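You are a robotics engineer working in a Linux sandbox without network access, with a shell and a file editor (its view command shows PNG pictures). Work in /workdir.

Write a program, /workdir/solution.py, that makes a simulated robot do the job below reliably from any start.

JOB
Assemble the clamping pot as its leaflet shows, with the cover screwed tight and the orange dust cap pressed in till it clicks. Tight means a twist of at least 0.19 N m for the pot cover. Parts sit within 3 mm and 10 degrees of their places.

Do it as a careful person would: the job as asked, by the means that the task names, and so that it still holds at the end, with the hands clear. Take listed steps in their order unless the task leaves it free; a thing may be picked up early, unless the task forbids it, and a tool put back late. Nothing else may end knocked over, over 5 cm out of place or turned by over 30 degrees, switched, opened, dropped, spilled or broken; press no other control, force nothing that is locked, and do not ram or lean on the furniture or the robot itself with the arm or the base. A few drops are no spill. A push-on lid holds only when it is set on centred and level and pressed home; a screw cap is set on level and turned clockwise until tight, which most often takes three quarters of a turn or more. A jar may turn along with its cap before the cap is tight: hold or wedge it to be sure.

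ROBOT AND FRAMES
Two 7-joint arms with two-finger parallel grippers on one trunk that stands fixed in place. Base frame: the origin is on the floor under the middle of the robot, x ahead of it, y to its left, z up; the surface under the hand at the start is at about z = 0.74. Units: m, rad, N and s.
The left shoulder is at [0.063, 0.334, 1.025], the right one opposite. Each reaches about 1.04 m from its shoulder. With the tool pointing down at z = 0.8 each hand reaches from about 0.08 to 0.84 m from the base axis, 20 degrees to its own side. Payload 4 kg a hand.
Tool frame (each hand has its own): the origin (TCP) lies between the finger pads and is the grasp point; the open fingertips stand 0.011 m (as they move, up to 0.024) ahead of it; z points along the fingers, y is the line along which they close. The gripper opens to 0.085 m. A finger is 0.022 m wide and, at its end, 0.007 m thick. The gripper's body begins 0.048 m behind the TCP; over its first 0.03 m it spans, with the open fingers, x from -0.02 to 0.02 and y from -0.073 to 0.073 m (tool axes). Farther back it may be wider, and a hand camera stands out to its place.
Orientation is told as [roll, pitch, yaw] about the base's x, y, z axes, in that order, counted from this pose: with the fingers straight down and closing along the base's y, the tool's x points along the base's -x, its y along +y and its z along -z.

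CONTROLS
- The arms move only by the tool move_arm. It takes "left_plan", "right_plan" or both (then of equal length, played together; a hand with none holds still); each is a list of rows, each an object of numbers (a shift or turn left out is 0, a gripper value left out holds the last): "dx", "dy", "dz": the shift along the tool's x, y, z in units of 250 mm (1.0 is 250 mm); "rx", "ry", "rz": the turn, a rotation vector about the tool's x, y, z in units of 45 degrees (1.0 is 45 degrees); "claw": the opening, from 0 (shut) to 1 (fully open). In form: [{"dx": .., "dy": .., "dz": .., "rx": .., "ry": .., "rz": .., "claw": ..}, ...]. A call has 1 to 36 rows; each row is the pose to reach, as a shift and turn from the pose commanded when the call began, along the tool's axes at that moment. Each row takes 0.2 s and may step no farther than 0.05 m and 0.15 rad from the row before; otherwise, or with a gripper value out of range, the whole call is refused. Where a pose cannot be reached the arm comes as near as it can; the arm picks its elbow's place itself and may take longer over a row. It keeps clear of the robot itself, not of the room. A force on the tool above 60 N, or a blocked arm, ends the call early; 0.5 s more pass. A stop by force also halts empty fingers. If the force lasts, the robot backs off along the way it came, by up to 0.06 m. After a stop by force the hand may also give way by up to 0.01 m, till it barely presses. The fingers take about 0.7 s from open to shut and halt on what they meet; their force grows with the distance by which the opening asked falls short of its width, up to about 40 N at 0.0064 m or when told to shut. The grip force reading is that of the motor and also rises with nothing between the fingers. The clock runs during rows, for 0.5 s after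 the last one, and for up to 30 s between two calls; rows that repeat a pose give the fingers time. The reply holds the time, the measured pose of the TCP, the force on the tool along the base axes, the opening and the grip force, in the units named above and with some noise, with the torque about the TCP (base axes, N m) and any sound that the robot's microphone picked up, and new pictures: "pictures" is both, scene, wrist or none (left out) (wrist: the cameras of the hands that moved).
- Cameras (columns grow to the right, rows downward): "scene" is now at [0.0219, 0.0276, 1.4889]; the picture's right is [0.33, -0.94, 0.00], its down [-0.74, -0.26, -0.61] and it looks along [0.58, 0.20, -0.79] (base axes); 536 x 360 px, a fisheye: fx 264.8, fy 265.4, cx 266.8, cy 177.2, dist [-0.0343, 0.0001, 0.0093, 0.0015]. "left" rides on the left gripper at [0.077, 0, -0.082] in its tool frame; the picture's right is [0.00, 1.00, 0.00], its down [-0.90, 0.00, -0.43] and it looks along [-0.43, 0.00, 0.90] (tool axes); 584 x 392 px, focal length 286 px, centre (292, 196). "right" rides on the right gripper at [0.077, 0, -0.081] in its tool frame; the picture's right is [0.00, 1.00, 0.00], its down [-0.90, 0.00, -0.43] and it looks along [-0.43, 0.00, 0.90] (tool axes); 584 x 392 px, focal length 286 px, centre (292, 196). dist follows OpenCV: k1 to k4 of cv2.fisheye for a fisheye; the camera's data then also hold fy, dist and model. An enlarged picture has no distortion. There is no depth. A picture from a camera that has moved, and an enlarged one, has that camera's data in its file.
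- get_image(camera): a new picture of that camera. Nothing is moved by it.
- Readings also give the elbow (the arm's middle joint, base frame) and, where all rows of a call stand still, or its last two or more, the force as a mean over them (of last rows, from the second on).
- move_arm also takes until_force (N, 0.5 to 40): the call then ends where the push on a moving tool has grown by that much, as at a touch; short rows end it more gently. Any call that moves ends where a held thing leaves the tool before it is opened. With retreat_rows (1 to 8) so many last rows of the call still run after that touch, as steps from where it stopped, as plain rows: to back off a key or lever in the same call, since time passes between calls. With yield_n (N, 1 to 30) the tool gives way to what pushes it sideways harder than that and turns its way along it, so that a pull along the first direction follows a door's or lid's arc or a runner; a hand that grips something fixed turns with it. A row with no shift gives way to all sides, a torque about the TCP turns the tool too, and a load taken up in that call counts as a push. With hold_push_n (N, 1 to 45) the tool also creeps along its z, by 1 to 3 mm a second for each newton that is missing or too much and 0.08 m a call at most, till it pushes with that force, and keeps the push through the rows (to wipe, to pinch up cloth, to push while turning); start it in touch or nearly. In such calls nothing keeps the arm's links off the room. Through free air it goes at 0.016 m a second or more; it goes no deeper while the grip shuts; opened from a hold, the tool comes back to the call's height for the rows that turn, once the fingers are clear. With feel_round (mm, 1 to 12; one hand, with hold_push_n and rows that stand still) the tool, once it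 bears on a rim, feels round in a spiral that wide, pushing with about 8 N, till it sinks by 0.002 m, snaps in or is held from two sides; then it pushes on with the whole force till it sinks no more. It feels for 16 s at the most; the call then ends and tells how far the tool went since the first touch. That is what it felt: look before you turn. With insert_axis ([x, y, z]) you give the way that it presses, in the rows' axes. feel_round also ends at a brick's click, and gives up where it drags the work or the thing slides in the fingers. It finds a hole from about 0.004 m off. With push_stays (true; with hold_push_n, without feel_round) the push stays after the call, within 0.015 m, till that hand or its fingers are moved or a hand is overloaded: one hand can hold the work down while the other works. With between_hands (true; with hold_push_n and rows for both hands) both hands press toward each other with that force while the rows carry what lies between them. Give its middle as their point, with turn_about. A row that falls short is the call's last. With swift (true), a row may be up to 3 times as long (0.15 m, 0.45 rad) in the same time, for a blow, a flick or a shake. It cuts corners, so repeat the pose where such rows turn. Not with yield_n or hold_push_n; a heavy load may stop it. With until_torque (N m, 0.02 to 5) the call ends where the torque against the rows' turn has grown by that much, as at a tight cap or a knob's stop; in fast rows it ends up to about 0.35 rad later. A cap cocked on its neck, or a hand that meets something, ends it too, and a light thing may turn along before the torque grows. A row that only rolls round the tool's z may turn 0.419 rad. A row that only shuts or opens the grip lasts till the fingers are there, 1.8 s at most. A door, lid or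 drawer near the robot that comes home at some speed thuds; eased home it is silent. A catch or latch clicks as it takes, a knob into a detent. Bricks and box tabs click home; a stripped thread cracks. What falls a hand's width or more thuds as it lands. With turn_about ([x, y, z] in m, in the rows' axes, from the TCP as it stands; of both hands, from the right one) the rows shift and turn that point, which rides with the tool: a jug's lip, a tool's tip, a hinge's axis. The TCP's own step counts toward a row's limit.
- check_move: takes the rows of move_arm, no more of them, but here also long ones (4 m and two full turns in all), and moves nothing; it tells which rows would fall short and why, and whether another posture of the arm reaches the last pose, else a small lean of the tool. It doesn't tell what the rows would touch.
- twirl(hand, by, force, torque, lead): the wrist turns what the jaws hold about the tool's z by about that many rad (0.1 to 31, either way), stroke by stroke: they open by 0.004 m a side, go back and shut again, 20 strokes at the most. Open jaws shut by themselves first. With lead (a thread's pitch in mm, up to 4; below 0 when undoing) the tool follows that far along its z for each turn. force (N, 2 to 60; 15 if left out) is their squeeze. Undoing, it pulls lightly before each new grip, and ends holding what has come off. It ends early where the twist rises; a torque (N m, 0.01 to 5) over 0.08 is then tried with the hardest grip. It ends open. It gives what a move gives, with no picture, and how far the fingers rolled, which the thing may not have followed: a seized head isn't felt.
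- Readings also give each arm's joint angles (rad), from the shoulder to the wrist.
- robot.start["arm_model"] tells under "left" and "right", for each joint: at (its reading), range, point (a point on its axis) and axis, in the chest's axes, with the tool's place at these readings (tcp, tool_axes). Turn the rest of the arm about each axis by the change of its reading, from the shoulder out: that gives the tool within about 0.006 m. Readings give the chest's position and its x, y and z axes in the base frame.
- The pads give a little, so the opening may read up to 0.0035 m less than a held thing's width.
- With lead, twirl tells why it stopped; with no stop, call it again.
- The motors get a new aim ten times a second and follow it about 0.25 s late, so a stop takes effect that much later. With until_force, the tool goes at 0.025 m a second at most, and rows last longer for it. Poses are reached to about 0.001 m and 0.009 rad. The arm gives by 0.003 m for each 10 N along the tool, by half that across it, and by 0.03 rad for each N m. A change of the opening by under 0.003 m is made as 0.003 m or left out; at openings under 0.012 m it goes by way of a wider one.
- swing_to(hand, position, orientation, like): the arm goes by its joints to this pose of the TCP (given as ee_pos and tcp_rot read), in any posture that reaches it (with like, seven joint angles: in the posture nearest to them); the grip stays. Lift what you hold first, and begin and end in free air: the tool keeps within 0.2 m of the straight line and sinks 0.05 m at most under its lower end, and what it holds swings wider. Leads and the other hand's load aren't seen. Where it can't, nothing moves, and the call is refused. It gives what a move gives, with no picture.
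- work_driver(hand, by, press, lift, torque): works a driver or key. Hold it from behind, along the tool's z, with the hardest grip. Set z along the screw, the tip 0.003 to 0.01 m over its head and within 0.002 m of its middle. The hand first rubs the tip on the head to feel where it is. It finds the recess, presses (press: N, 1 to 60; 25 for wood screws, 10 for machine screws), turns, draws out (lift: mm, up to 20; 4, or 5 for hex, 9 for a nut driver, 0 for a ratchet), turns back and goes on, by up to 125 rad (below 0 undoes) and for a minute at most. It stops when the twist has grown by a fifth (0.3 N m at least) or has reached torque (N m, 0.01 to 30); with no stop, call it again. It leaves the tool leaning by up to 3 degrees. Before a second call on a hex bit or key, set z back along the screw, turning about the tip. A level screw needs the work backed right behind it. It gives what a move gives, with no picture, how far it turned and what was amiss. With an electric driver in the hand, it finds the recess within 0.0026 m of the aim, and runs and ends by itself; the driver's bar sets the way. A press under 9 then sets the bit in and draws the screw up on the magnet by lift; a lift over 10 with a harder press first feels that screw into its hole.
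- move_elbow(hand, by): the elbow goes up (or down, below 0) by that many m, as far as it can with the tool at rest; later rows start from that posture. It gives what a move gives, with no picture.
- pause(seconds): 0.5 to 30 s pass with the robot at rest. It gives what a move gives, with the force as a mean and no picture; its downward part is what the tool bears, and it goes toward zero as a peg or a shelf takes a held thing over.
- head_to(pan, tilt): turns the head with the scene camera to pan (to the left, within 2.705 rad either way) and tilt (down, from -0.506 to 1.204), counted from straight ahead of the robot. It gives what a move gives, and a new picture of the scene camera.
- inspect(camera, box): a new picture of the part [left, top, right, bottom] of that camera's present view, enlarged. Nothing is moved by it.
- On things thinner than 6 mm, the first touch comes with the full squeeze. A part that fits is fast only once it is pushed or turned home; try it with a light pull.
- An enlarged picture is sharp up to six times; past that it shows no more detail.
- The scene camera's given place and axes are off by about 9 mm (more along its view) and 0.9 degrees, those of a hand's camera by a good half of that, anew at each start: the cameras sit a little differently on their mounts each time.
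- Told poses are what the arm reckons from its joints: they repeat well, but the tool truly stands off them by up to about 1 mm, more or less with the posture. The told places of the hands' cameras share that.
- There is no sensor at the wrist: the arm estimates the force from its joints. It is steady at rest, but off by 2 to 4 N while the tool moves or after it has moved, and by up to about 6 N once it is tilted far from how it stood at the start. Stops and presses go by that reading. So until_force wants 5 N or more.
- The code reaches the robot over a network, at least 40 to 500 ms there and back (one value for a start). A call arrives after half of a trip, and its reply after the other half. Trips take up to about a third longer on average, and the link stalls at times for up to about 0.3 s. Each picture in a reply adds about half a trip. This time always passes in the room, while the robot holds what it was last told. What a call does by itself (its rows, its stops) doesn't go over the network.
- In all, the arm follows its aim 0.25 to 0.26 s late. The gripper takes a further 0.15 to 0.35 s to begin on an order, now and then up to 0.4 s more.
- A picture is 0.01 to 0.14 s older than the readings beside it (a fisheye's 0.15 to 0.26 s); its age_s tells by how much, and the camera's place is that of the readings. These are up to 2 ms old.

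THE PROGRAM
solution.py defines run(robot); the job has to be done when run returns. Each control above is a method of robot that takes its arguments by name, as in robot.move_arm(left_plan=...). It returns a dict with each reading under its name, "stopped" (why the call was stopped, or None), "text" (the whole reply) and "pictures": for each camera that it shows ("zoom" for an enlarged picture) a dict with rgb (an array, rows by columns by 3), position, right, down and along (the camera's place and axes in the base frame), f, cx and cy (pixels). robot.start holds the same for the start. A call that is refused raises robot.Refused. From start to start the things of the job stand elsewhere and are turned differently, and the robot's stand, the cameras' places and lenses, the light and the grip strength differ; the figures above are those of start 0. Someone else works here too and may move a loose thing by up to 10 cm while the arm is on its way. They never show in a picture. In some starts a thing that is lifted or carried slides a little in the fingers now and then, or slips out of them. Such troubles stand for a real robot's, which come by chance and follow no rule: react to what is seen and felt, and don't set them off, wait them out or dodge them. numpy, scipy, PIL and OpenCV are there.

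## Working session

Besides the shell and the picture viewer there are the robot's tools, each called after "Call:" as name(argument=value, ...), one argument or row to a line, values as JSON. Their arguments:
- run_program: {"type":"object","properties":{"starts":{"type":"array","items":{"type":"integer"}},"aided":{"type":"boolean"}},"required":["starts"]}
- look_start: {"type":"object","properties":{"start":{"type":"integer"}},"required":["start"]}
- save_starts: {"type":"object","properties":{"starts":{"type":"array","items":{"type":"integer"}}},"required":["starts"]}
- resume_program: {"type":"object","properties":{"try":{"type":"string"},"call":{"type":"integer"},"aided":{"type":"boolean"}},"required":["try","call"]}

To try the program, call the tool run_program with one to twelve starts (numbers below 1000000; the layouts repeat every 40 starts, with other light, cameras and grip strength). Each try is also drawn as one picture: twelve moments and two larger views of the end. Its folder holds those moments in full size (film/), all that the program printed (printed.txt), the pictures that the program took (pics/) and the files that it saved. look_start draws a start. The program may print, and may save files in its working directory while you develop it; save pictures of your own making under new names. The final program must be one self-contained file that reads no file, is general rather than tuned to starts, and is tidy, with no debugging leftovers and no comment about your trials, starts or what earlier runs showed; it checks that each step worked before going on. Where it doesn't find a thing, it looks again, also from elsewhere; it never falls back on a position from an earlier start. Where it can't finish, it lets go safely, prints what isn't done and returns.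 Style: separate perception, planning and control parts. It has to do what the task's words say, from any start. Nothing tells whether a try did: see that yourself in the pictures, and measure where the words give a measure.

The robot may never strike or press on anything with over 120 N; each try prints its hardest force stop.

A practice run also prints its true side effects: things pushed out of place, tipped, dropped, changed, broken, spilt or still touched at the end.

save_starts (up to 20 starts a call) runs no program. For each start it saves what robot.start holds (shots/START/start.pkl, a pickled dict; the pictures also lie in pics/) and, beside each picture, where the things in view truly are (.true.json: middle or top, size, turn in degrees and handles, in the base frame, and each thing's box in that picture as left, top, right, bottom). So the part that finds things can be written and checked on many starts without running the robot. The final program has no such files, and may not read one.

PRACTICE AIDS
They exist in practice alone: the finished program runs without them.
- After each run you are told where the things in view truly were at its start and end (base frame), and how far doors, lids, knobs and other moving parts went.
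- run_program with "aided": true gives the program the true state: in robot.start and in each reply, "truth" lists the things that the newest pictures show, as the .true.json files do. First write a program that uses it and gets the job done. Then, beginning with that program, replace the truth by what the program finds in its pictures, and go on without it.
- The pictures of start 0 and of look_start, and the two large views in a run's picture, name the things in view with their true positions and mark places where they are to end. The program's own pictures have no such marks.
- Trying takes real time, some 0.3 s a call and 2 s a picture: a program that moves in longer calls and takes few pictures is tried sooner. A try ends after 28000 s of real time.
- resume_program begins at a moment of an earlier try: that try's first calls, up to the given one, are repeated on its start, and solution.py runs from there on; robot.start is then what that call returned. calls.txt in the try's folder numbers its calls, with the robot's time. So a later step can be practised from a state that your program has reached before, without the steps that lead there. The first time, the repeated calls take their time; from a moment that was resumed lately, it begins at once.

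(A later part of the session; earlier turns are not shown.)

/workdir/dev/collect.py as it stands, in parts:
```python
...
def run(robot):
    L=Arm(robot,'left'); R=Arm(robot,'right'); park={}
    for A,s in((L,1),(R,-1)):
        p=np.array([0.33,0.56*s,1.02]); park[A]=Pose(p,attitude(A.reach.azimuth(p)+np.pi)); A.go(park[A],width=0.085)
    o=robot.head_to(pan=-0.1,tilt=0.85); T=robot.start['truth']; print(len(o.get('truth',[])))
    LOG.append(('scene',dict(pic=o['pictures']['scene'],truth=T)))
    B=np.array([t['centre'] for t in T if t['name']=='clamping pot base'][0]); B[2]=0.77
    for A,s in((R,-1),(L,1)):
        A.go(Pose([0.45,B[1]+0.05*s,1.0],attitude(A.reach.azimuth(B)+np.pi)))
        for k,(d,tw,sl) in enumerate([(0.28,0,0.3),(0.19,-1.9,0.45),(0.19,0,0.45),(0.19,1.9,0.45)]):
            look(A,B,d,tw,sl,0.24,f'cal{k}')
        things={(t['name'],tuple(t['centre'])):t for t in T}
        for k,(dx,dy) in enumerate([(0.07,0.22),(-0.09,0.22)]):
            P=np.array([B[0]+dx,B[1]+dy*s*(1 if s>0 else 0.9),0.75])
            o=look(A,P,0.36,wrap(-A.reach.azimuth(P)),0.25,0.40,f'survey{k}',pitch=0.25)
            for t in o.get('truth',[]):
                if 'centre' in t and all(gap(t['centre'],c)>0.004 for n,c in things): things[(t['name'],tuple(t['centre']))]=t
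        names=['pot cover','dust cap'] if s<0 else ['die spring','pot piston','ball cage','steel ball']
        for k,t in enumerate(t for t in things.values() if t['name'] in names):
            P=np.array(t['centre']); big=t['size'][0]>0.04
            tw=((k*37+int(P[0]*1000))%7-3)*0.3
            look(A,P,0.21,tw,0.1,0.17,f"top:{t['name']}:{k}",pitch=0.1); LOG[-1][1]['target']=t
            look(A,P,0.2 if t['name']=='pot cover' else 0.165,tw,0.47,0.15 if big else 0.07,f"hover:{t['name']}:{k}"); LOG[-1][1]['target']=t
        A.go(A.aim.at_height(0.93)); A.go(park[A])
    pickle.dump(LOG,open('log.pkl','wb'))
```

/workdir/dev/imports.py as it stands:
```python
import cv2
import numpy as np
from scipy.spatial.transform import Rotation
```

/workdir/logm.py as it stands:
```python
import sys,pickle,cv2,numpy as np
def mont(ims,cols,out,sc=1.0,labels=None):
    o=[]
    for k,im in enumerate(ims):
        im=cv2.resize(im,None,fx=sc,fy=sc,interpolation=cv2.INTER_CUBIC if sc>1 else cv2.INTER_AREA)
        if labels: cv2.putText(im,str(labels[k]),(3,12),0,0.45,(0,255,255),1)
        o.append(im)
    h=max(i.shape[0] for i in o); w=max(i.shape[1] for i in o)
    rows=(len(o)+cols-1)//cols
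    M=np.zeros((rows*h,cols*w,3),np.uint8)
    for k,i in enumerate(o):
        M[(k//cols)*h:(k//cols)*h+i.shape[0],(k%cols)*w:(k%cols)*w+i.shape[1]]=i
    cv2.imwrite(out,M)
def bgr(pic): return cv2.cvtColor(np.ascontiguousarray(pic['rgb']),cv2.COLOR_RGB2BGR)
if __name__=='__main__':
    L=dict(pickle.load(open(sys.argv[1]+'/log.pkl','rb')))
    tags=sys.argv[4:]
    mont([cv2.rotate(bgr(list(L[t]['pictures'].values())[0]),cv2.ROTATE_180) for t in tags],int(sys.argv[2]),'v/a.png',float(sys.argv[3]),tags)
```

Call:
run_program(
  starts=[7,13],
  aided=true,
)

```text
start 7: the program ran to its end; ended at 118 s after 79 calls; force stops 0; side effects: none; picture: runs/010_start7/film.png
truly, at the start (base frame, m): die spring middle [0.736, 0.136, 0.759], turned 29.0 degrees; die spring middle [0.828, 0.118, 0.751], turned -136.0 degrees; die spring middle [0.65, 0.119, 0.759], turned 170.0 degrees; die spring middle [0.553, -0.057, 0.759], turned 27.0 degrees; pot piston middle [0.559, 0.083, 0.756], turned 47.0 degrees; ball cage middle [0.61, -0.035, 0.753], turned -70.0 degrees; steel ball middle [0.606, -0.055, 0.758], turned 112.0 degrees; steel ball middle [0.707, -0.086, 0.754], turned -23.0 degrees; steel ball middle [0.826, 0.052, 0.746], turned -102.0 degrees; pot cover middle [0.785, -0.415, 0.783], turned 33.0 degrees; dust cap middle [0.694, -0.363, 0.759], turned 134.0 degrees; sliding jaw middle [0.76, 0.328, 0.751], turned 92.0 degrees; pot kit board middle [0.67, -0.18, 0.75], turned -90.0 degrees; clamping pot base middle [0.7, -0.18, 0.772], turned -90.0 degrees; fixed jaw middle [0.76, 0.392, 0.751], turned 92.0 degrees
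truly, at the end (base frame, m): die spring middle [0.736, 0.136, 0.759], turned 29.0 degrees; die spring middle [0.828, 0.118, 0.751], turned -136.0 degrees; die spring middle [0.65, 0.119, 0.759], turned 170.0 degrees; die spring middle [0.553, -0.057, 0.759], turned 27.0 degrees; pot piston middle [0.559, 0.083, 0.756], turned 47.0 degrees; ball cage middle [0.61, -0.035, 0.753], turned -70.0 degrees; steel ball middle [0.606, -0.055, 0.758], turned 112.0 degrees; steel ball middle [0.707, -0.086, 0.754], turned -23.0 degrees; steel ball middle [0.826, 0.052, 0.746], turned -102.0 degrees; pot cover middle [0.785, -0.415, 0.783], turned 33.0 degrees
286, -0.616]
top:dust cap:1 right [0.56 0.   0.93 0.01] [-0.232, 0.714, -0.305, 1.419, 0.248, 0.946, -0.171]
hover:dust cap:1 right [0.64 0.   1.14 0.01] [-0.173, 0.984, -0.274, 1.028, 0.246, 1.155, -0.124]
cal0 left [ 0.69 -0.01  1.14 -0.01] [0.506, 1.004, -0.546, 0.707, 0.515, 1.171, -0.188]
cal1 left [ 0.7  -0.    1.02 -1.9 ] [0.471, 1.206, -0.813, 0.672, 0.848, 1.114, 1.611]
cal2 left [0.7  0.   1.03 0.  ] [0.527, 1.168, -0.553, 0.646, 0.583, 1.068, -0.202]
cal3 left [ 0.69 -0.    1.    1.89] [0.592, 1.11, -0.248, 0.703, 0.258, 0.997, -1.991]
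survey0 left [0.68 0.12 1.27 0.5 ] [0.311, 0.85, -0.449, 0.78, 0.49, 1.311, -0.646]
survey1 left [0.59 0.17 1.11 0.67] [0.323, 0.555, -0.489, 1.318, 0.461, 1.161, -0.876]
top:die spring:0 left [ 0.65 -0.07  1.16 -0.72] [-0.087, 0.99, -0.702, 0.998, 0.55, 1.232, 0.393]
hover:die spring:0 left [ 0.69 -0.    1.29 -0.61] [0.105, 1.182, -0.623, 0.684, 0.59, 1.339, 0.394]
top:die spring:1 left [0.7  0.04 1.27 0.35] [0.18, 1.112, -0.483, 0.654, 0.494, 1.299, -0.503]
hover:die spring:1 left [ 0.71 -0.    1.14  0.3 ] [0.161, 1.246, -0.478, 0.545, 0.492, 1.161, -0.44]
top:die spring:2 left [0.55 0.01 0.91 0.  ] [-0.012, 0.759, -0.63, 1.454, 0.527, 0.99, -0.384]
hover:die spring:2 left [ 0.64  0.    1.13 -0.  ] [0.103, 1.023, -0.578, 1.059, 0.524, 1.192, -0.284]
top:die spring:3 left [0.6  0.11 1.06 1.09] [0.595, 0.798, -0.401, 1.278, 0.429, 1.098, -1.304]
hover:die spring:3 left [ 0.64 -0.    1.13  0.9 ] [0.473, 0.993, -0.45, 1.066, 0.407, 1.159, -1.127]
top:pot piston:4 left [ 0.53 -0.11  0.91 -1.12] [-0.22, 0.834, -0.942, 1.539, 0.663, 1.056, 0.518]
hover:pot piston:4 left [ 0.57  0.    0.95 -0.9 ] [0.042, 0.974, -0.831, 1.379, 0.749, 1.119, 0.384]
top:ball cage:5 left [0.59 0.04 0.99 0.37] [0.335, 0.838, -0.59, 1.295, 0.539, 1.065, -0.702]
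hover:ball cage:5 left [0.67 0.   1.22 0.3 ] [0.394, 1.105, -0.559, 0.878, 0.52, 1.271, -0.538]
top:steel ball:6 left [ 0.6  -0.04  1.02 -0.37] [0.201, 0.899, -0.757, 1.248, 0.616, 1.122, -0.049]
hover:steel ball:6 left [ 0.68  0.    1.27 -0.3 ] [0.396, 1.143, -0.679, 0.813, 0.63, 1.337, 0.031]
top:steel ball:7 left [ 0.69 -0.1   1.24 -1.05] [0.236, 1.15, -0.815, 0.703, 0.675, 1.309, 0.768]
hover:steel ball:7 left [ 0.7   0.    1.17 -0.9 ] [0.391, 1.253, -0.763, 0.606, 0.773, 1.241, 0.663]
top:steel ball:8 left [ 0.69 -0.04  1.18 -0.36] [0.117, 1.152, -0.696, 0.686, 0.641, 1.241, 0.12]
hover:steel ball:8 left [ 0.71 -0.01  1.08 -0.31] [0.204, 1.281, -0.648, 0.546, 0.677, 1.122, 0.113]

start 13: the program ran to its end; ended at 109 s after 78 calls; force stops 0; side effects: none; picture: runs/010_start13/film.png
truly, at the start (base frame, m): die spring middle [0.731, 0.298, 0.751], turned 127.0 degrees; die spring middle [0.737, 0.168, 0.751], turned -56.0 degrees; die spring middle [0.515, 0.282, 0.759], turned 170.0 degrees; die spring middle [0.738, 0.053, 0.746], turned -90.0 degrees; pot piston middle [0.65, 0.336, 0.752], turned -41.0 degrees; ball cage middle [0.474, 0.056, 0.753], turned 126.0 degrees; steel ball middle [0.713, 0.212, 0.754], turned -92.0 degrees; steel ball middle [0.461, 0.213, 0.754], turned 76.0 degrees; steel ball middle [0.534, 0.178, 0.754], turned -164.0 degrees; pot cover middle [0.59, -0.297, 0.783], turned -104.0 degrees; dust cap middle [0.57, -0.183, 0.759], turned 113.0 degrees; sliding jaw middle [0.66, 0.478, 0.751], turned 92.0 degrees; fixed jaw middle [0.66, 0.542, 0.751], turned 92.0 degrees; clamping knob middle [0.747, 0.458, 0.758], turned -90.0 degrees; aluminium billet middle [0.751, 0.54, 0.757], turned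 2.0 degrees; clamping pot base middle [0.6, -0.03, 0.772], turned -90.0 degrees
truly, at the end (base frame, m): die spring middle [0.737, 0.168, 0.751], turned -56.0 degrees; die spring middle [0.515, 0.282, 0.759], turned 170.0 degrees; die spring middle [0.738, 0.053, 0.746], turned -90.0 degrees; pot piston middle [0.65, 0.336, 0.752], turned -41.0 degrees; ball cage middle [0.474, 0.056, 0.753], turned 126.0 degrees; steel ball middle [0.713, 0.212, 0.754], turned -92.0 degrees; steel ball middle [0.461, 0.213, 0.754], turned 76.0 degrees; steel ball middle [0.534, 0.178, 0.754], turned -164.0 degrees; pot cover middle [0.59, -0.297, 0.783], turned -104.0 degrees; dust cap middle [0.57, -0.183, 0.759], turned 113.0 degrees; fixed jaw middle [0.66, 0.542, 0.751], turned 92.0 degrees; sliding jaw middle [0.66, 0.478, 0.751], turned 92.0 degrees
03, -0.037, 1.388, 0.024, 1.054, -0.3]
top:dust cap:1 right [0.48 0.09 0.81 0.79] [-0.12, 0.564, -0.403, 1.73, 0.204, 0.815, 0.539]
hover:dust cap:1 right [0.54 0.   0.89 0.6 ] [0.091, 0.777, -0.316, 1.503, 0.276, 0.908, 0.394]
cal0 left [ 0.7  -0.    1.57  0.  ] [0.529, 0.955, -0.192, 0.639, 0.155, 1.559, -0.052]
cal1 left [ 0.67  0.    1.28 -1.89] [0.41, 1.03, -0.522, 0.885, 0.459, 1.318, 1.676]
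cal2 left [ 0.67  0.    1.3  -0.  ] [0.536, 0.998, -0.136, 0.853, 0.119, 1.297, -0.047]
cal3 left [ 0.66 -0.    1.27  1.89] [0.679, 0.97, 0.258, 0.916, -0.227, 1.278, -1.768]
survey0 left [0.57 0.08 1.06 0.33] [0.286, 0.482, 0.009, 1.365, 0.075, 1.054, -0.307]
survey1 left [0.45 0.13 0.92 0.5 ] [0.396, 0.145, -0.017, 1.854, 0.133, 0.918, -0.483]
top:die spring:0 left [0.59 0.   0.98 0.  ] [0.044, 0.77, 0.0, 1.285, 0.002, 0.984, 0.01]
hover:die spring:0 left [ 0.68 -0.    1.25 -0.  ] [0.047, 1.073, 0.01, 0.817, -0.009, 1.25, 0.016]
top:die spring:1 left [0.62 0.04 1.07 0.37] [0.305, 0.84, 0.058, 1.145, -0.009, 1.065, -0.326]
hover:die spring:1 left [0.7  0.   1.36 0.3 ] [0.246, 1.159, 0.045, 0.625, -0.04, 1.358, -0.278]
top:die spring:2 left [ 0.41 -0.11  0.7  -0.84] [-0.267, 0.412, -0.279, 1.97, 0.065, 0.696, 0.684]
hover:die spring:2 left [ 0.47 -0.    0.74 -0.61] [-0.031, 0.635, -0.192, 1.775, 0.164, 0.752, 0.473]
top:die spring:3 left [ 0.66 -0.04  1.17 -0.36] [0.267, 0.953, -0.18, 0.939, 0.124, 1.169, 0.286]
hover:die spring:3 left [ 0.7  -0.    1.26 -0.3 ] [0.344, 1.175, -0.147, 0.623, 0.141, 1.255, 0.262]
top:pot piston:4 left [ 0.55 -0.11  0.95 -1.11] [-0.333, 0.719, -0.302, 1.433, 0.136, 0.96, 0.935]
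hover:pot piston:4 left [ 0.6  0.   1.  -0.9] [-0.124, 0.89, -0.218, 1.257, 0.204, 1.014, 0.773]
top:ball cage:5 left [ 0.45 -0.1   0.74 -0.81] [0.176, 0.513, -0.38, 1.85, 0.175, 0.74, 0.565]
hover:ball cage:5 left [ 0.51 -0.    0.81 -0.6 ] [0.401, 0.728, -0.284, 1.63, 0.257, 0.824, 0.396]
top:steel ball:6 left [0.59 0.04 0.99 0.37] [0.26, 0.761, 0.065, 1.295, -0.016, 0.991, -0.319]
hover:steel ball:6 left [ 0.67 -0.    1.23  0.3 ] [0.194, 1.049, 0.049, 0.864, -0.047, 1.23, -0.264]
top:steel ball:7 left [0.4  0.14 0.69 1.22] [0.691, 0.372, 0.253, 2.049, -0.007, 0.684, -1.056]
hover:steel ball:7 left [ 0.43 -0.    0.65  0.9 ] [0.398, 0.569, 0.159, 1.934, -0.143, 0.649, -0.75]
top:steel ball:8 left [0.43 0.06 0.69 0.41] [0.393, 0.44, 0.024, 1.915, 0.038, 0.691, -0.375]
hover:steel ball:8 left [0.51 0.   0.81 0.3 ] [0.311, 0.7, 0.003, 1.639, 0.0, 0.808, -0.283]
```

```bash
cd /workdir; head -16 runs/010_start7/printed.txt; ls -la --time-style=full-iso runs/010*/log.pkl
```

```text
11
cal0 right [ 0.71 -0.    1.6   0.  ] [0.145, 0.998, -0.339, 0.571, 0.286, 1.6, -0.086]
cal1 right [ 0.67  0.    1.31 -1.89] [0.227, 0.993, 0.028, 0.852, -0.028, 1.297, -1.871]
cal2 right [ 0.68 -0.01  1.33 -0.  ] [0.127, 1.04, -0.312, 0.792, 0.281, 1.339, -0.117]
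cal3 right [0.67 0.   1.31 1.89] [0.019, 1.079, -0.665, 0.833, 0.588, 1.375, 1.635]
survey0 right [0.65 0.02 1.2  0.08] [-0.22, 0.712, -0.3, 0.991, 0.202, 1.213, -0.033]
survey1 right [0.51 0.03 0.95 0.12] [-0.391, 0.335, -0.374, 1.623, 0.131, 0.955, -0.01]
top:pot cover:0 right [ 0.68 -0.07  1.31 -0.7 ] [-0.065, 0.946, -0.087, 0.815, 0.143, 1.307, -0.728]
hover:pot cover:0 right [ 0.7   0.    1.29 -0.59] [-0.161, 1.07, -0.113, 0.637, 0.103, 1.286, -0.616]
top:dust cap:1 right [0.56 0.   0.93 0.01] [-0.232, 0.714, -0.305, 1.419, 0.248, 0.946, -0.171]
hover:dust cap:1 right [0.64 0.   1.14 0.01] [-0.173, 0.984, -0.274, 1.028, 0.246, 1.155, -0.124]
cal0 left [ 0.69 -0.01  1.14 -0.01] [0.506, 1.004, -0.546, 0.707, 0.515, 1.171, -0.188]
cal1 left [ 0.7  -0.    1.02 -1.9 ] [0.471, 1.206, -0.813, 0.672, 0.848, 1.114, 1.611]
cal2 left [0.7  0.   1.03 0.  ] [0.527, 1.168, -0.553, 0.646, 0.583, 1.068, -0.202]
cal3 left [ 0.69 -0.    1.    1.89] [0.592, 1.11, -0.248, 0.703, 0.258, 0.997, -1.991]
survey0 left [0.68 0.12 1.27 0.5 ] [0.311, 0.85, -0.449, 0.78, 0.49, 1.311, -0.646]
-rw-r--r-- 1 agent agent 24042872 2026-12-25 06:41:37.668547619 +0000 runs/010_start13/log.pkl
-rw-r--r-- 1 agent agent 24040035 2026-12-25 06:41:41.456547757 +0000 runs/010_start7/log.pkl
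```

```bash
cd /workdir; df -h . | tail -1; cat > dev/show.py <<'EOF'
import sys,pickle,re; sys.path.insert(0,'/workdir')
from logm import *
L=pickle.load(open(sys.argv[1]+'/log.pkl','rb'))
sel=[(t,o) for t,o in L if re.search(sys.argv[4],t)]
mont([bgr(o['pic']) for t,o in sel],int(sys.argv[2]),'/workdir/v/a.png',float(sys.argv[3]),[t for t,o in sel])
EOF
python3 dev/show.py runs/010_start13 4 0.7 'survey|spring:3|piston|ball:6|cover'
```

```text
/dev/vda        252G  1.6G   80G   2% /
```

View /workdir/v/a.png

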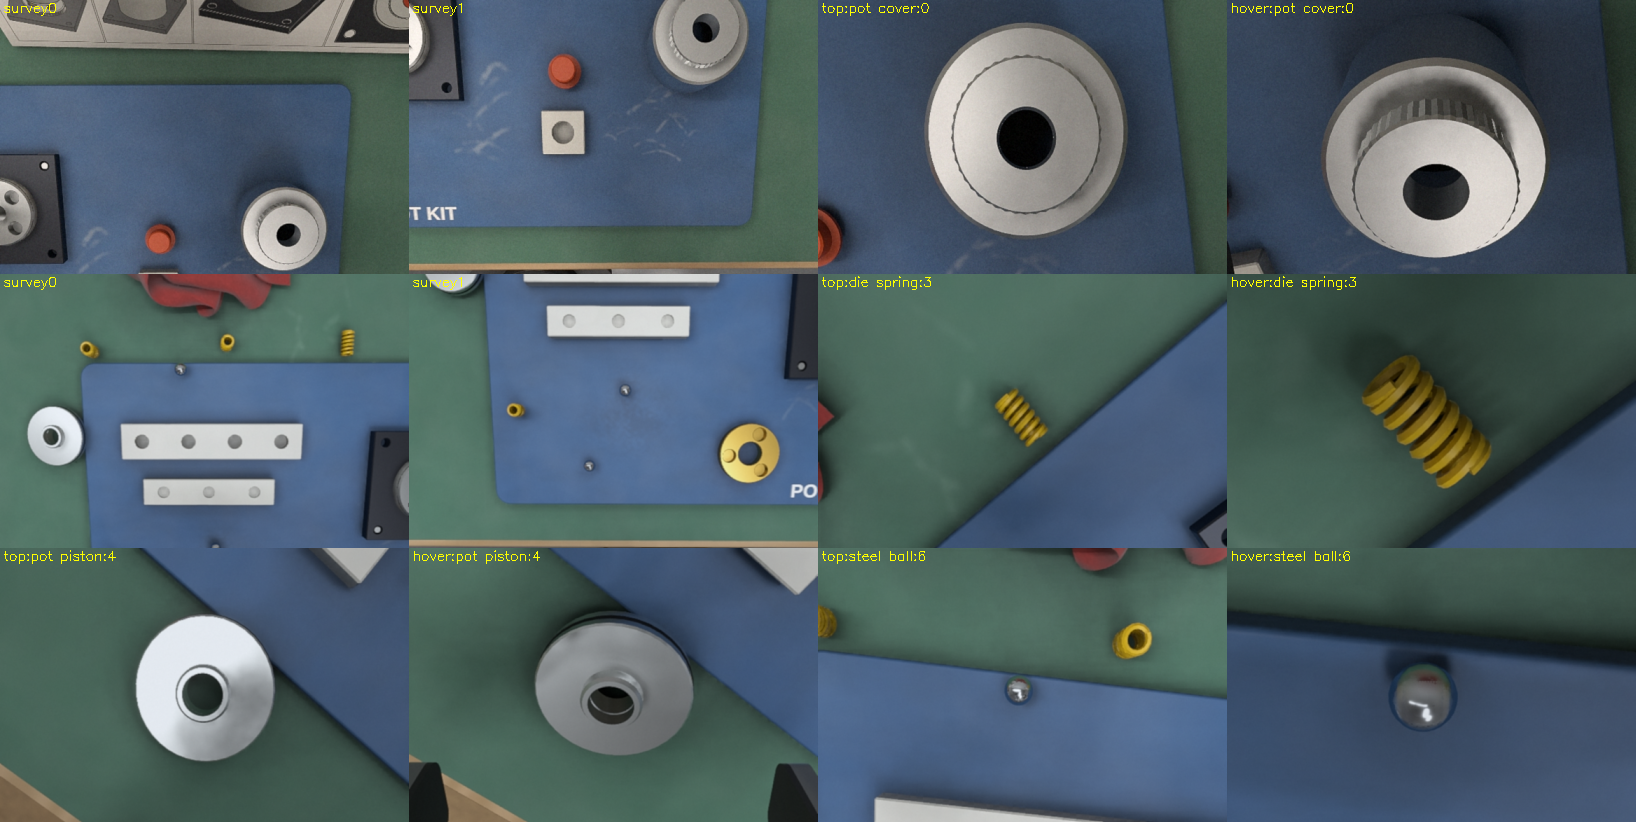

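```bash
cd /workdir; sed -i "/print(tag,A.side/d; s/; print(len(o.get('truth',\[\])))//" dev/collect.py; cat dev/imports.py src/10_geometry.py dev/arm0.py dev/collect.py > solution.py
```

```text
(no output)
```

Call:
run_program(
  starts=[1,2,3,4,5,6,8,12,14,15,17,18],
  aided=true,
)

```text
start 1: the program ran to its end; ended at 109 s after 79 calls; force stops 0; side effects: none; picture: runs/011_start1/film.png
truly, at the start (base frame, m): die spring middle [0.722, 0.129, 0.759], turned 50.0 degrees; die spring middle [0.639, 0.112, 0.759], turned 59.0 degrees; die spring middle [0.725, 0.076, 0.759], turned -101.0 degrees; die spring middle [0.642, 0.166, 0.751], turned 20.0 degrees; pot piston middle [0.742, 0.007, 0.756], turned 71.0 degrees; ball cage middle [0.597, -0.07, 0.753], turned 96.0 degrees; steel ball middle [0.654, -0.054, 0.754], turned 168.0 degrees; steel ball middle [0.521, -0.031, 0.754], turned -51.0 degrees; steel ball middle [0.73, -0.094, 0.754], turned 103.0 degrees; pot cover middle [0.481, -0.351, 0.783], turned 53.0 degrees; dust cap middle [0.597, -0.308, 0.761], turned 47.0 degrees; clamping pot base middle [0.65, -0.18, 0.772], turned -90.0 degrees; pot kit board middle [0.62, -0.18, 0.75], turned -90.0 degrees
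truly, at the end (base frame, m): die spring middle [0.722, 0.129, 0.759], turned 50.0 degrees; die spring middle [0.639, 0.112, 0.759], turned 59.0 degrees; die spring middle [0.725, 0.076, 0.759], turned -101.0 degrees; die spring middle [0.642, 0.166, 0.751], turned 20.0 degrees; pot piston middle [0.742, 0.007, 0.756], turned 71.0 degrees; ball cage middle [0.597, -0.07, 0.753], turned 96.0 degrees; steel ball middle [0.654, -0.054, 0.754], turned 168.0 degrees; steel ball middle [0.521, -0.031, 0.754], turned -51.0 degrees; steel ball middle [0.73, -0.094, 0.754], turned 103.0 degrees; pot cover middle [0.481, -0.351, 0.783], turned 53.0 degrees; dust cap middle [0.597, -0.308, 0.761], turned 47.0 degrees

start 2: the program ran to its end; ended at 113 s after 79 calls; force stops 0; side effects: none; picture: runs/011_start2/film.png
truly, at the start (base frame, m): die spring middle [0.554, 0.154, 0.759], turned -91.0 degrees; die spring middle [0.727, 0.029, 0.759], turned 148.0 degrees; die spring middle [0.618, 0.047, 0.759], turned 123.0 degrees; die spring middle [0.614, 0.169, 0.751], turned -81.0 degrees; pot piston middle [0.501, -0.047, 0.756], turned 159.0 degrees; ball cage middle [0.701, 0.177, 0.75], turned -90.0 degrees; steel ball middle [0.697, -0.082, 0.754], turned -31.0 degrees; steel ball middle [0.763, 0.063, 0.754], turned -84.0 degrees; steel ball middle [0.721, 0.102, 0.754], turned -31.0 degrees; pot cover middle [0.726, -0.438, 0.783], turned 161.0 degrees; dust cap middle [0.554, -0.282, 0.759], turned -17.0 degrees; clamping pot base middle [0.65, -0.18, 0.772], turned -90.0 degrees; pot kit board middle [0.62, -0.18, 0.75], turned -90.0 degrees; sliding jaw middle [0.71, 0.328, 0.751], turned 92.0 degrees; fixed jaw middle [0.71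, 0.392, 0.751], turned 92.0 degrees; clamping knob middle [0.797, 0.308, 0.758], turned -90.0 degrees
truly, at the end (base frame, m): die spring middle [0.554, 0.154, 0.759], turned -91.0 degrees; die spring middle [0.618, 0.047, 0.759], turned 123.0 degrees; die spring middle [0.614, 0.169, 0.751], turned -81.0 degrees; pot piston middle [0.501, -0.047, 0.756], turned 159.0 degrees; ball cage middle [0.701, 0.177, 0.75], turned -90.0 degrees; steel ball middle [0.697, -0.082, 0.754], turned -31.0 degrees; steel ball middle [0.721, 0.102, 0.754], turned -31.0 degrees; pot cover middle [0.726, -0.438, 0.783], turned 161.0 degrees; dust cap middle [0.554, -0.282, 0.759], turned -17.0 degrees

start 3: the program ran to its end; ended at 123 s after 79 calls; force stops 0; side effects: none; picture: runs/011_start3/film.png
truly, at the start (base frame, m): die spring middle [0.615, 0.218, 0.751], turned -34.0 degrees; die spring middle [0.695, 0.074, 0.759], turned -116.0 degrees; die spring middle [0.558, -0.045, 0.759], turned 50.0 degrees; die spring middle [0.681, -0.052, 0.759], turned 170.0 degrees; pot piston middle [0.528, 0.145, 0.756], turned 103.0 degrees; ball cage middle [0.711, 0.208, 0.752], turned 109.0 degrees; steel ball middle [0.582, 0.181, 0.754], turned -174.0 degrees; steel ball middle [0.477, -0.024, 0.754], turned 120.0 degrees; steel ball middle [0.683, -0.018, 0.754], turned -61.0 degrees; pot cover middle [0.644, -0.407, 0.783], turned -11.0 degrees; dust cap middle [0.562, -0.381, 0.759], turned 123.0 degrees; clamping pot base middle [0.6, -0.13, 0.772], turned -90.0 degrees; pot kit board middle [0.57, -0.13, 0.75], turned -90.0 degrees; sliding jaw middle [0.66, 0.378, 0.751], turned 92.0 degrees; fixed jaw middle [0.66, 0.442, 0.751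], turned 92.0 degrees; clamping knob middle [0.747, 0.358, 0.758], turned -90.0 degrees
truly, at the end (base frame, m): die spring middle [0.615, 0.218, 0.751], turned -34.0 degrees; die spring middle [0.558, -0.045, 0.759], turned 50.0 degrees; die spring middle [0.681, -0.052, 0.759], turned 170.0 degrees; pot piston middle [0.528, 0.145, 0.756], turned 103.0 degrees; ball cage middle [0.711, 0.208, 0.752], turned 109.0 degrees; steel ball middle [0.582, 0.181, 0.754], turned -174.0 degrees; steel ball middle [0.477, -0.024, 0.754], turned 120.0 degrees; steel ball middle [0.683, -0.018, 0.754], turned -61.0 degrees; pot cover middle [0.644, -0.407, 0.783], turned -11.0 degrees; dust cap middle [0.562, -0.381, 0.759], turned 123.0 degrees; fixed jaw middle [0.66, 0.442, 0.751], turned 92.0 degrees

start 4: the program ran to its end; ended at 107 s after 78 calls; force stops 0; side effects: none; picture: runs/011_start4/film.png
truly, at the start (base frame, m): die spring middle [0.401, 0.256, 0.759], turned 64.0 degrees; die spring middle [0.539, 0.332, 0.751], turned 67.0 degrees; die spring middle [0.654, 0.058, 0.759], turned -125.0 degrees; die spring middle [0.481, 0.162, 0.759], turned 93.0 degrees; pot piston middle [0.458, 0.27, 0.756], turned 16.0 degrees; ball cage middle [0.607, 0.323, 0.751], turned 149.0 degrees; steel ball middle [0.49, 0.118, 0.754], turned -174.0 degrees; steel ball middle [0.484, 0.134, 0.754], turned -83.0 degrees; steel ball middle [0.587, 0.214, 0.766], turned -3.0 degrees; pot cover middle [0.392, -0.202, 0.783], turned 80.0 degrees; dust cap middle [0.602, -0.284, 0.759], turned 15.0 degrees; clamping pot base middle [0.55, -0.03, 0.772], turned -90.0 degrees; pot kit board middle [0.52, -0.03, 0.75], turned -90.0 degrees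; leaflet middle [0.799, -0.166, 0.873], turned -91.0 degrees; sliding jaw middle [0.61, 0.478, 0.751], turned 92.0 degrees; clamping knob middle [0.697, 0.458, 0.758], turned -90.0 degrees
truly, at the end (base frame, m): die spring middle [0.401, 0.256, 0.759], turned 64.0 degrees; die spring middle [0.539, 0.332, 0.751], turned 67.0 degrees; die spring middle [0.654, 0.058, 0.759], turned -125.0 degrees; die spring middle [0.481, 0.162, 0.759], turned 93.0 degrees; pot piston middle [0.458, 0.27, 0.756], turned 16.0 degrees; ball cage middle [0.607, 0.323, 0.751], turned 149.0 degrees; steel ball middle [0.49, 0.118, 0.754], turned -174.0 degrees; steel ball middle [0.484, 0.134, 0.754], turned -83.0 degrees; steel ball middle [0.587, 0.214, 0.766], turned -3.0 degrees; pot cover middle [0.392, -0.202, 0.783], turned 80.0 degrees; dust cap middle [0.602, -0.284, 0.759], turned 15.0 degrees; fixed jaw middle [0.61, 0.542, 0.751], turned 92.0 degrees; sliding jaw middle [0.61, 0.478, 0.751], turned 92.0 degrees

start 5: the program ran to its end; ended at 105 s after 79 calls; force stops 0; side effects: none; picture: runs/011_start5/film.png
truly, at the start (base frame, m): die spring middle [0.71, 0.141, 0.759], turned -52.0 degrees; die spring middle [0.605, 0.046, 0.759], turned -162.0 degrees; die spring middle [0.453, 0.234, 0.759], turned -136.0 degrees; die spring middle [0.681, 0.228, 0.759], turned -12.0 degrees; pot piston middle [0.518, 0.242, 0.756], turned 111.0 degrees; ball cage middle [0.492, 0.093, 0.753], turned 120.0 degrees; steel ball middle [0.666, 0.284, 0.754], turned -82.0 degrees; steel ball middle [0.644, 0.116, 0.758], turned -12.0 degrees; steel ball middle [0.592, 0.096, 0.754], turned -111.0 degrees; pot cover middle [0.619, -0.309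, 0.783], turned 115.0 degrees; dust cap middle [0.548, -0.189, 0.761], turned -108.0 degrees; clamping pot base middle [0.6, -0.03, 0.772], turned -90.0 degrees; pot kit board middle [0.57, -0.03, 0.75], turned -90.0 degrees; sliding jaw middle [0.66, 0.478, 0.751], turned 92.0 degrees
truly, at the end (base frame, m): die spring middle [0.71, 0.141, 0.759], turned -52.0 degrees; die spring middle [0.605, 0.046, 0.759], turned -162.0 degrees; die spring middle [0.453, 0.234, 0.759], turned -136.0 degrees; die spring middle [0.681, 0.228, 0.759], turned -12.0 degrees; pot piston middle [0.518, 0.242, 0.756], turned 111.0 degrees; ball cage middle [0.492, 0.093, 0.753], turned 120.0 degrees; steel ball middle [0.666, 0.284, 0.754], turned -82.0 degrees; steel ball middle [0.644, 0.116, 0.758], turned -12.0 degrees; steel ball middle [0.592, 0.096, 0.754], turned -111.0 degrees; pot cover middle [0.619, -0.309, 0.783], turned 115.0 degrees; dust cap middle [0.548, -0.189, 0.761], turned -108.0 degrees; fixed jaw middle [0.66, 0.542, 0.751], turned 92.0 degrees; sliding jaw middle [0.66, 0.478, 0.751], turned 92.0 degrees
SHORT left [-1.12078785e-02 -1.20047266e-02 -1.00000000e-04] [3.061, -0.934, 1.566, 1.445, 0.942, 1.648, -0.845]
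SHORT left [-0.16381115  0.02812967 -0.04336122] [3.06, -0.941, 1.569, 1.435, 0.946, 1.642, -0.833]
SHORT left [ 0.06936939  0.13989003 -0.13727048] [3.061, -0.935, 1.59, 1.426, 0.941, 1.63, -0.789]
SHORT left [-0.15840601  0.02545033 -0.13627048] [3.063, -0.939, 1.593, 1.422, 0.942, 1.63, -0.785]
SHORT left [ 0.02178543 -0.14617328 -0.13157048] [3.063, -0.904, 1.667, 1.422, 0.904, 1.571, -0.812]
SHORT left [ 0.00837038 -0.00550516  0.0022483 ] [3.06, -1.236, 1.574, 1.449, 1.333, 1.597, -1.482]
SHORT left [-0.04676417 -0.00466727 -0.04324667] [3.061, -1.262, 1.585, 1.408, 1.339, 1.59, -1.44]

start 6: the program ran to its end; ended at 119 s after 79 calls; force stops 0; side effects: none; picture: runs/011_start6/film.png
truly, at the start (base frame, m): die spring middle [0.62, 0.104, 0.759], turned 151.0 degrees; die spring middle [0.669, 0.298, 0.759], turned -115.0 degrees; die spring middle [0.68, 0.117, 0.759], turned 126.0 degrees; die spring middle [0.611, 0.235, 0.759], turned -104.0 degrees; pot piston middle [0.513, 0.18, 0.756], turned -32.0 degrees; ball cage middle [0.659, 0.374, 0.751], turned 75.0 degrees; steel ball middle [0.782, 0.319, 0.746], turned 87.0 degrees; steel ball middle [0.564, 0.106, 0.754], turned -145.0 degrees; steel ball middle [0.503, 0.252, 0.754], turned -54.0 degrees; pot cover middle [0.455, -0.107, 0.781], turned 59.0 degrees; dust cap middle [0.613, -0.255, 0.759], turned 18.0 degrees; clamping pot base middle [0.65, 0.02, 0.772], turned -90.0 degrees; pot kit board middle [0.62, 0.02, 0.75], turned -90.0 degrees
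truly, at the end (base frame, m): die spring middle [0.62, 0.104, 0.759], turned 151.0 degrees; die spring middle [0.669, 0.298, 0.759], turned -115.0 degrees; die spring middle [0.68, 0.117, 0.759], turned 126.0 degrees; die spring middle [0.611, 0.235, 0.759], turned -104.0 degrees; pot piston middle [0.513, 0.18, 0.756], turned -32.0 degrees; ball cage middle [0.659, 0.374, 0.751], turned 75.0 degrees; steel ball middle [0.782, 0.319, 0.746], turned 87.0 degrees; steel ball middle [0.564, 0.106, 0.754], turned -145.0 degrees; steel ball middle [0.503, 0.252, 0.754], turned -54.0 degrees; pot cover middle [0.455, -0.107, 0.781], turned 59.0 degrees

start 8: the program ran to its end; ended at 125 s after 79 calls; force stops 0; side effects: none; picture: runs/011_start8/film.png
truly, at the start (base frame, m): die spring middle [0.492, 0.249, 0.759], turned -71.0 degrees; die spring middle [0.479, 0.21, 0.759], turned -180.0 degrees; die spring middle [0.687, 0.224, 0.759], turned -37.0 degrees; die spring middle [0.611, 0.036, 0.759], turned 9.0 degrees; pot piston middle [0.588, 0.255, 0.756], turned -19.0 degrees; ball cage middle [0.723, 0.086, 0.752], turned 91.0 degrees; steel ball middle [0.707, 0.144, 0.754], turned 133.0 degrees; steel ball middle [0.461, 0.158, 0.754], turned 122.0 degrees; steel ball middle [0.475, 0.119, 0.754], turned 31.0 degrees; pot cover middle [0.461, -0.308, 0.783], turned -109.0 degrees; dust cap middle [0.682, -0.275, 0.759], turned 60.0 degrees; clamping pot base middle [0.6, -0.08, 0.772], turned -90.0 degrees; pot kit board middle [0.57, -0.08, 0.75], turned -90.0 degrees; sliding jaw middle [0.66, 0.428, 0.751], turned 92.0 degrees; fixed jaw middle [0.66, 0.492, 0.751], turned 92.0 degrees; clamping knob middle [0.747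, 0.408, 0.758], turned -90.0 degrees
truly, at the end (base frame, m): die spring middle [0.492, 0.249, 0.759], turned -71.0 degrees; die spring middle [0.479, 0.21, 0.759], turned -180.0 degrees; die spring middle [0.687, 0.224, 0.759], turned -37.0 degrees; die spring middle [0.611, 0.036, 0.759], turned 9.0 degrees; pot piston middle [0.588, 0.255, 0.756], turned -19.0 degrees; ball cage middle [0.723, 0.086, 0.752], turned 91.0 degrees; steel ball middle [0.707, 0.144, 0.754], turned 133.0 degrees; steel ball middle [0.461, 0.158, 0.754], turned 122.0 degrees; steel ball middle [0.475, 0.119, 0.754], turned 31.0 degrees; pot cover middle [0.461, -0.308, 0.783], turned -109.0 degrees; fixed jaw middle [0.66, 0.492, 0.751], turned 92.0 degrees; sliding jaw middle [0.66, 0.428, 0.751], turned 92.0 degrees

start 12: the program ran to its end; ended at 127 s after 74 calls; force stops 0; side effects: none; picture: runs/011_start12/film.png
truly, at the start (base frame, m): die spring middle [0.601, 0.341, 0.759], turned -172.0 degrees; die spring middle [0.562, 0.372, 0.751], turned 79.0 degrees; die spring middle [0.66, 0.373, 0.751], turned -83.0 degrees; die spring middle [0.627, 0.129, 0.759], turned 119.0 degrees; pot piston middle [0.463, 0.337, 0.756], turned -55.0 degrees; ball cage middle [0.469, 0.138, 0.753], turned -17.0 degrees; steel ball middle [0.543, 0.104, 0.754], turned -36.0 degrees; steel ball middle [0.613, 0.383, 0.746], turned -10.0 degrees; pot cover middle [0.571, -0.269, 0.783], turned 124.0 degrees; dust cap middle [0.639, -0.087, 0.759], turned -88.0 degrees; sliding jaw middle [0.61, 0.528, 0.751], turned 92.0 degrees; clamping knob middle [0.697, 0.508, 0.758], turned -90.0 degrees; pot kit board middle [0.52, 0.02, 0.75], turned -90.0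 degrees; clamping pot base middle [0.55, 0.02, 0.772], turned -90.0 degrees; fixed jaw middle [0.61, 0.592, 0.751], turned 92.0 degrees; aluminium billet middle [0.701, 0.59, 0.757], turned 2.0 degrees
truly, at the end (base frame, m): die spring middle [0.601, 0.341, 0.759], turned -172.0 degrees; die spring middle [0.562, 0.372, 0.751], turned 79.0 degrees; die spring middle [0.66, 0.373, 0.751], turned -83.0 degrees; die spring middle [0.627, 0.129, 0.759], turned 119.0 degrees; pot piston middle [0.463, 0.337, 0.756], turned -55.0 degrees; ball cage middle [0.469, 0.138, 0.753], turned -17.0 degrees; steel ball middle [0.543, 0.104, 0.754], turned -36.0 degrees; steel ball middle [0.613, 0.383, 0.746], turned -10.0 degrees; pot cover middle [0.571, -0.269, 0.783], turned 124.0 degrees; fixed jaw middle [0.61, 0.592, 0.751], turned 92.0 degrees; sliding jaw middle [0.61, 0.528, 0.751], turned 92.0 degrees; clamping knob middle [0.697, 0.508, 0.758], turned -90.0 degrees

start 14: the program ran to its end; ended at 112 s after 78 calls; force stops 0; side effects: none; picture: runs/011_start14/film.png
truly, at the start (base frame, m): die spring middle [0.695, 0.08, 0.759], turned -104.0 degrees; die spring middle [0.636, 0.065, 0.759], turned 8.0 degrees; die spring middle [0.606, 0.093, 0.759], turned 27.0 degrees; die spring middle [0.69, 0.287, 0.759], turned 73.0 degrees; pot piston middle [0.49, 0.173, 0.756], turned 72.0 degrees; ball cage middle [0.52, 0.082, 0.753], turned -116.0 degrees; steel ball middle [0.736, 0.19, 0.746], turned -175.0 degrees; steel ball middle [0.654, 0.232, 0.766], turned 64.0 degrees; steel ball middle [0.576, 0.336, 0.746], turned 125.0 degrees; pot cover middle [0.425, -0.187, 0.783], turned -158.0 degrees; dust cap middle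 [0.542, -0.151, 0.761], turned 62.0 degrees; clamping pot base middle [0.6, -0.03, 0.772], turned -90.0 degrees; pot kit board middle [0.57, -0.03, 0.75], turned -90.0 degrees; sliding jaw middle [0.66, 0.478, 0.751], turned 92.0 degrees; leaflet middle [0.882, -0.228, 0.873], turned -104.0 degrees; fixed jaw middle [0.66, 0.542, 0.751], turned 92.0 degrees
truly, at the end (base frame, m): die spring middle [0.695, 0.08, 0.759], turned -104.0 degrees; die spring middle [0.636, 0.065, 0.759], turned 8.0 degrees; die spring middle [0.606, 0.093, 0.759], turned 27.0 degrees; die spring middle [0.69, 0.287, 0.759], turned 73.0 degrees; pot piston middle [0.49, 0.173, 0.756], turned 72.0 degrees; ball cage middle [0.52, 0.082, 0.753], turned -116.0 degrees; steel ball middle [0.736, 0.19, 0.746], turned -175.0 degrees; steel ball middle [0.654, 0.232, 0.766], turned 64.0 degrees; steel ball middle [0.576, 0.336, 0.746], turned 125.0 degrees; pot cover middle [0.425, -0.187, 0.783], turned -158.0 degrees; dust cap middle [0.542, -0.151, 0.761], turned 62.0 degrees; fixed jaw middle [0.66, 0.542, 0.751], turned 92.0 degrees; sliding jaw middle [0.66, 0.478, 0.751], turned 92.0 degrees

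start 15: the program ran to its end; ended at 113 s after 78 calls; force stops 0; side effects: none; picture: runs/011_start15/film.png
truly, at the start (base frame, m): die spring middle [0.578, 0.335, 0.751], turned -139.0 degrees; die spring middle [0.682, 0.123, 0.746], turned 90.0 degrees; die spring middle [0.486, 0.067, 0.759], turned 68.0 degrees; die spring middle [0.694, 0.237, 0.751], turned -91.0 degrees; pot piston middle [0.667, 0.294, 0.756], turned -88.0 degrees; ball cage middle [0.471, 0.254, 0.753], turned 169.0 degrees; steel ball middle [0.511, 0.134, 0.754], turned 150.0 degrees; steel ball middle [0.543, 0.245, 0.766], turned -112.0 degrees; steel ball middle [0.646, 0.241, 0.754], turned -25.0 degrees; pot cover middle [0.561, -0.261, 0.783], turned 59.0 degrees; dust cap middle [0.401, -0.193, 0.759], turned 93.0 degrees; clamping pot base middle [0.55, -0.03, 0.772], turned -90.0 degrees; pot kit board middle [0.52, -0.03, 0.75], turned -90.0 degrees; sliding jaw middle [0.61, 0.478, 0.751], turned 92.0 degrees; clamping knob middle [0.697, 0.458, 0.758], turned -90.0 degrees; fixed jaw middle [0.61, 0.542, 0.751], turned 92.0 degrees
truly, at the end (base frame, m): die spring middle [0.578, 0.335, 0.751], turned -139.0 degrees; die spring middle [0.682, 0.123, 0.746], turned 90.0 degrees; die spring middle [0.486, 0.067, 0.759], turned 68.0 degrees; die spring middle [0.694, 0.237, 0.751], turned -91.0 degrees; pot piston middle [0.667, 0.294, 0.756], turned -88.0 degrees; ball cage middle [0.471, 0.254, 0.753], turned 169.0 degrees; steel ball middle [0.511, 0.134, 0.754], turned 150.0 degrees; steel ball middle [0.543, 0.245, 0.766], turned -112.0 degrees; steel ball middle [0.646, 0.241, 0.754], turned -25.0 degrees; pot cover middle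 [0.561, -0.261, 0.783], turned 59.0 degrees; dust cap middle [0.401, -0.193, 0.759], turned 93.0 degrees; fixed jaw middle [0.61, 0.542, 0.751], turned 92.0 degrees; sliding jaw middle [0.61, 0.478, 0.751], turned 92.0 degrees

start 17: the program ran to its end; ended at 108 s after 78 calls; force stops 0; side effects: none; picture: runs/011_start17/film.png
truly, at the start (base frame, m): die spring middle [0.504, 0.331, 0.746], turned 0.0 degrees; die spring middle [0.523, 0.147, 0.759], turned 88.0 degrees; die spring middle [0.539, 0.05, 0.759], turned -99.0 degrees; die spring middle [0.563, 0.296, 0.759], turned -52.0 degrees; pot piston middle [0.434, 0.208, 0.756], turned -28.0 degrees; ball cage middle [0.466, 0.105, 0.753], turned 178.0 degrees; steel ball middle [0.543, 0.325, 0.746], turned 52.0 degrees; steel ball middle [0.501, 0.173, 0.754], turned 81.0 degrees; steel ball middle [0.442, 0.288, 0.754], turned -93.0 degrees; pot cover middle [0.398, -0.148, 0.783], turned -88.0 degrees; dust cap middle [0.644, -0.205, 0.759], turned 84.0 degrees; sliding jaw middle [0.61, 0.478, 0.751], turned 92.0 degrees; clamping knob middle [0.697, 0.458, 0.758], turned -90.0 degrees; fixed jaw middle [0.61, 0.542, 0.751], turned 92.0 degrees; pot kit board middle [0.52, -0.03, 0.75], turned -90.0 degrees; clamping pot base middle [0.55, -0.03, 0.772], turned -90.0 degrees
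truly, at the end (base frame, m): die spring middle [0.504, 0.331, 0.746], turned 0.0 degrees; die spring middle [0.523, 0.147, 0.759], turned 88.0 degrees; die spring middle [0.539, 0.05, 0.759], turned -99.0 degrees; die spring middle [0.563, 0.296, 0.759], turned -52.0 degrees; pot piston middle [0.434, 0.208, 0.756], turned -28.0 degrees; ball cage middle [0.466, 0.105, 0.753], turned 178.0 degrees; steel ball middle [0.543, 0.325, 0.746], turned 52.0 degrees; steel ball middle [0.501, 0.173, 0.754], turned 81.0 degrees; steel ball middle [0.442, 0.288, 0.754], turned -93.0 degrees; pot cover middle [0.398, -0.148, 0.783], turned -88.0 degrees; dust cap middle [0.644, -0.205, 0.759], turned 84.0 degrees; fixed jaw middle [0.61, 0.542, 0.751], turned 92.0 degrees; sliding jaw middle [0.61, 0.478, 0.751], turned 92.0 degrees

start 18: the program ran to its end; ended at 143 s after 78 calls; force stops 0; side effects: none; picture: runs/011_start18/film.png
truly, at the start (base frame, m): die spring middle [0.595, 0.116, 0.763], turned -29.0 degrees; die spring middle [0.685, 0.137, 0.746], turned 90.0 degrees; die spring middle [0.413, 0.292, 0.759], turned 137.0 degrees; die spring middle [0.514, 0.055, 0.759], turned 126.0 degrees; pot piston middle [0.482, 0.269, 0.756], turned 70.0 degrees; ball cage middle [0.416, 0.11, 0.753], turned 108.0 degrees; steel ball middle [0.485, 0.184, 0.754], turned 127.0 degrees; steel ball middle [0.562, 0.276, 0.754], turned 21.0 degrees; steel ball middle [0.542, 0.33, 0.746], turned 27.0 degrees; pot cover middle [0.565, -0.277, 0.783], turned -11.0 degrees; dust cap middle [0.395, -0.15, 0.759], turned -54.0 degrees; sliding jaw middle [0.61, 0.478, 0.751], turned 92.0 degrees; fixed jaw middle [0.61, 0.542, 0.751],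 turned 92.0 degrees; clamping knob middle [0.697, 0.458, 0.758], turned -90.0 degrees; pot kit board middle [0.52, -0.03, 0.75], turned -90.0 degrees; clamping pot base middle [0.55, -0.03, 0.772], turned -90.0 degrees
truly, at the end (base frame, m): die spring middle [0.595, 0.116, 0.763], turned -29.0 degrees; die spring middle [0.685, 0.137, 0.746], turned 90.0 degrees; die spring middle [0.413, 0.292, 0.759], turned 137.0 degrees; pot piston middle [0.482, 0.269, 0.756], turned 70.0 degrees; ball cage middle [0.416, 0.11, 0.753], turned 108.0 degrees; steel ball middle [0.485, 0.184, 0.754], turned 127.0 degrees; steel ball middle [0.562, 0.276, 0.754], turned 21.0 degrees; steel ball middle [0.542, 0.33, 0.746], turned 27.0 degrees; pot cover middle [0.565, -0.277, 0.783], turned -11.0 degrees; dust cap middle [0.395, -0.15, 0.759], turned -54.0 degrees; fixed jaw middle [0.61, 0.542, 0.751], turned 92.0 degrees; sliding jaw middle [0.61, 0.478, 0.751], turned 92.0 degrees
```

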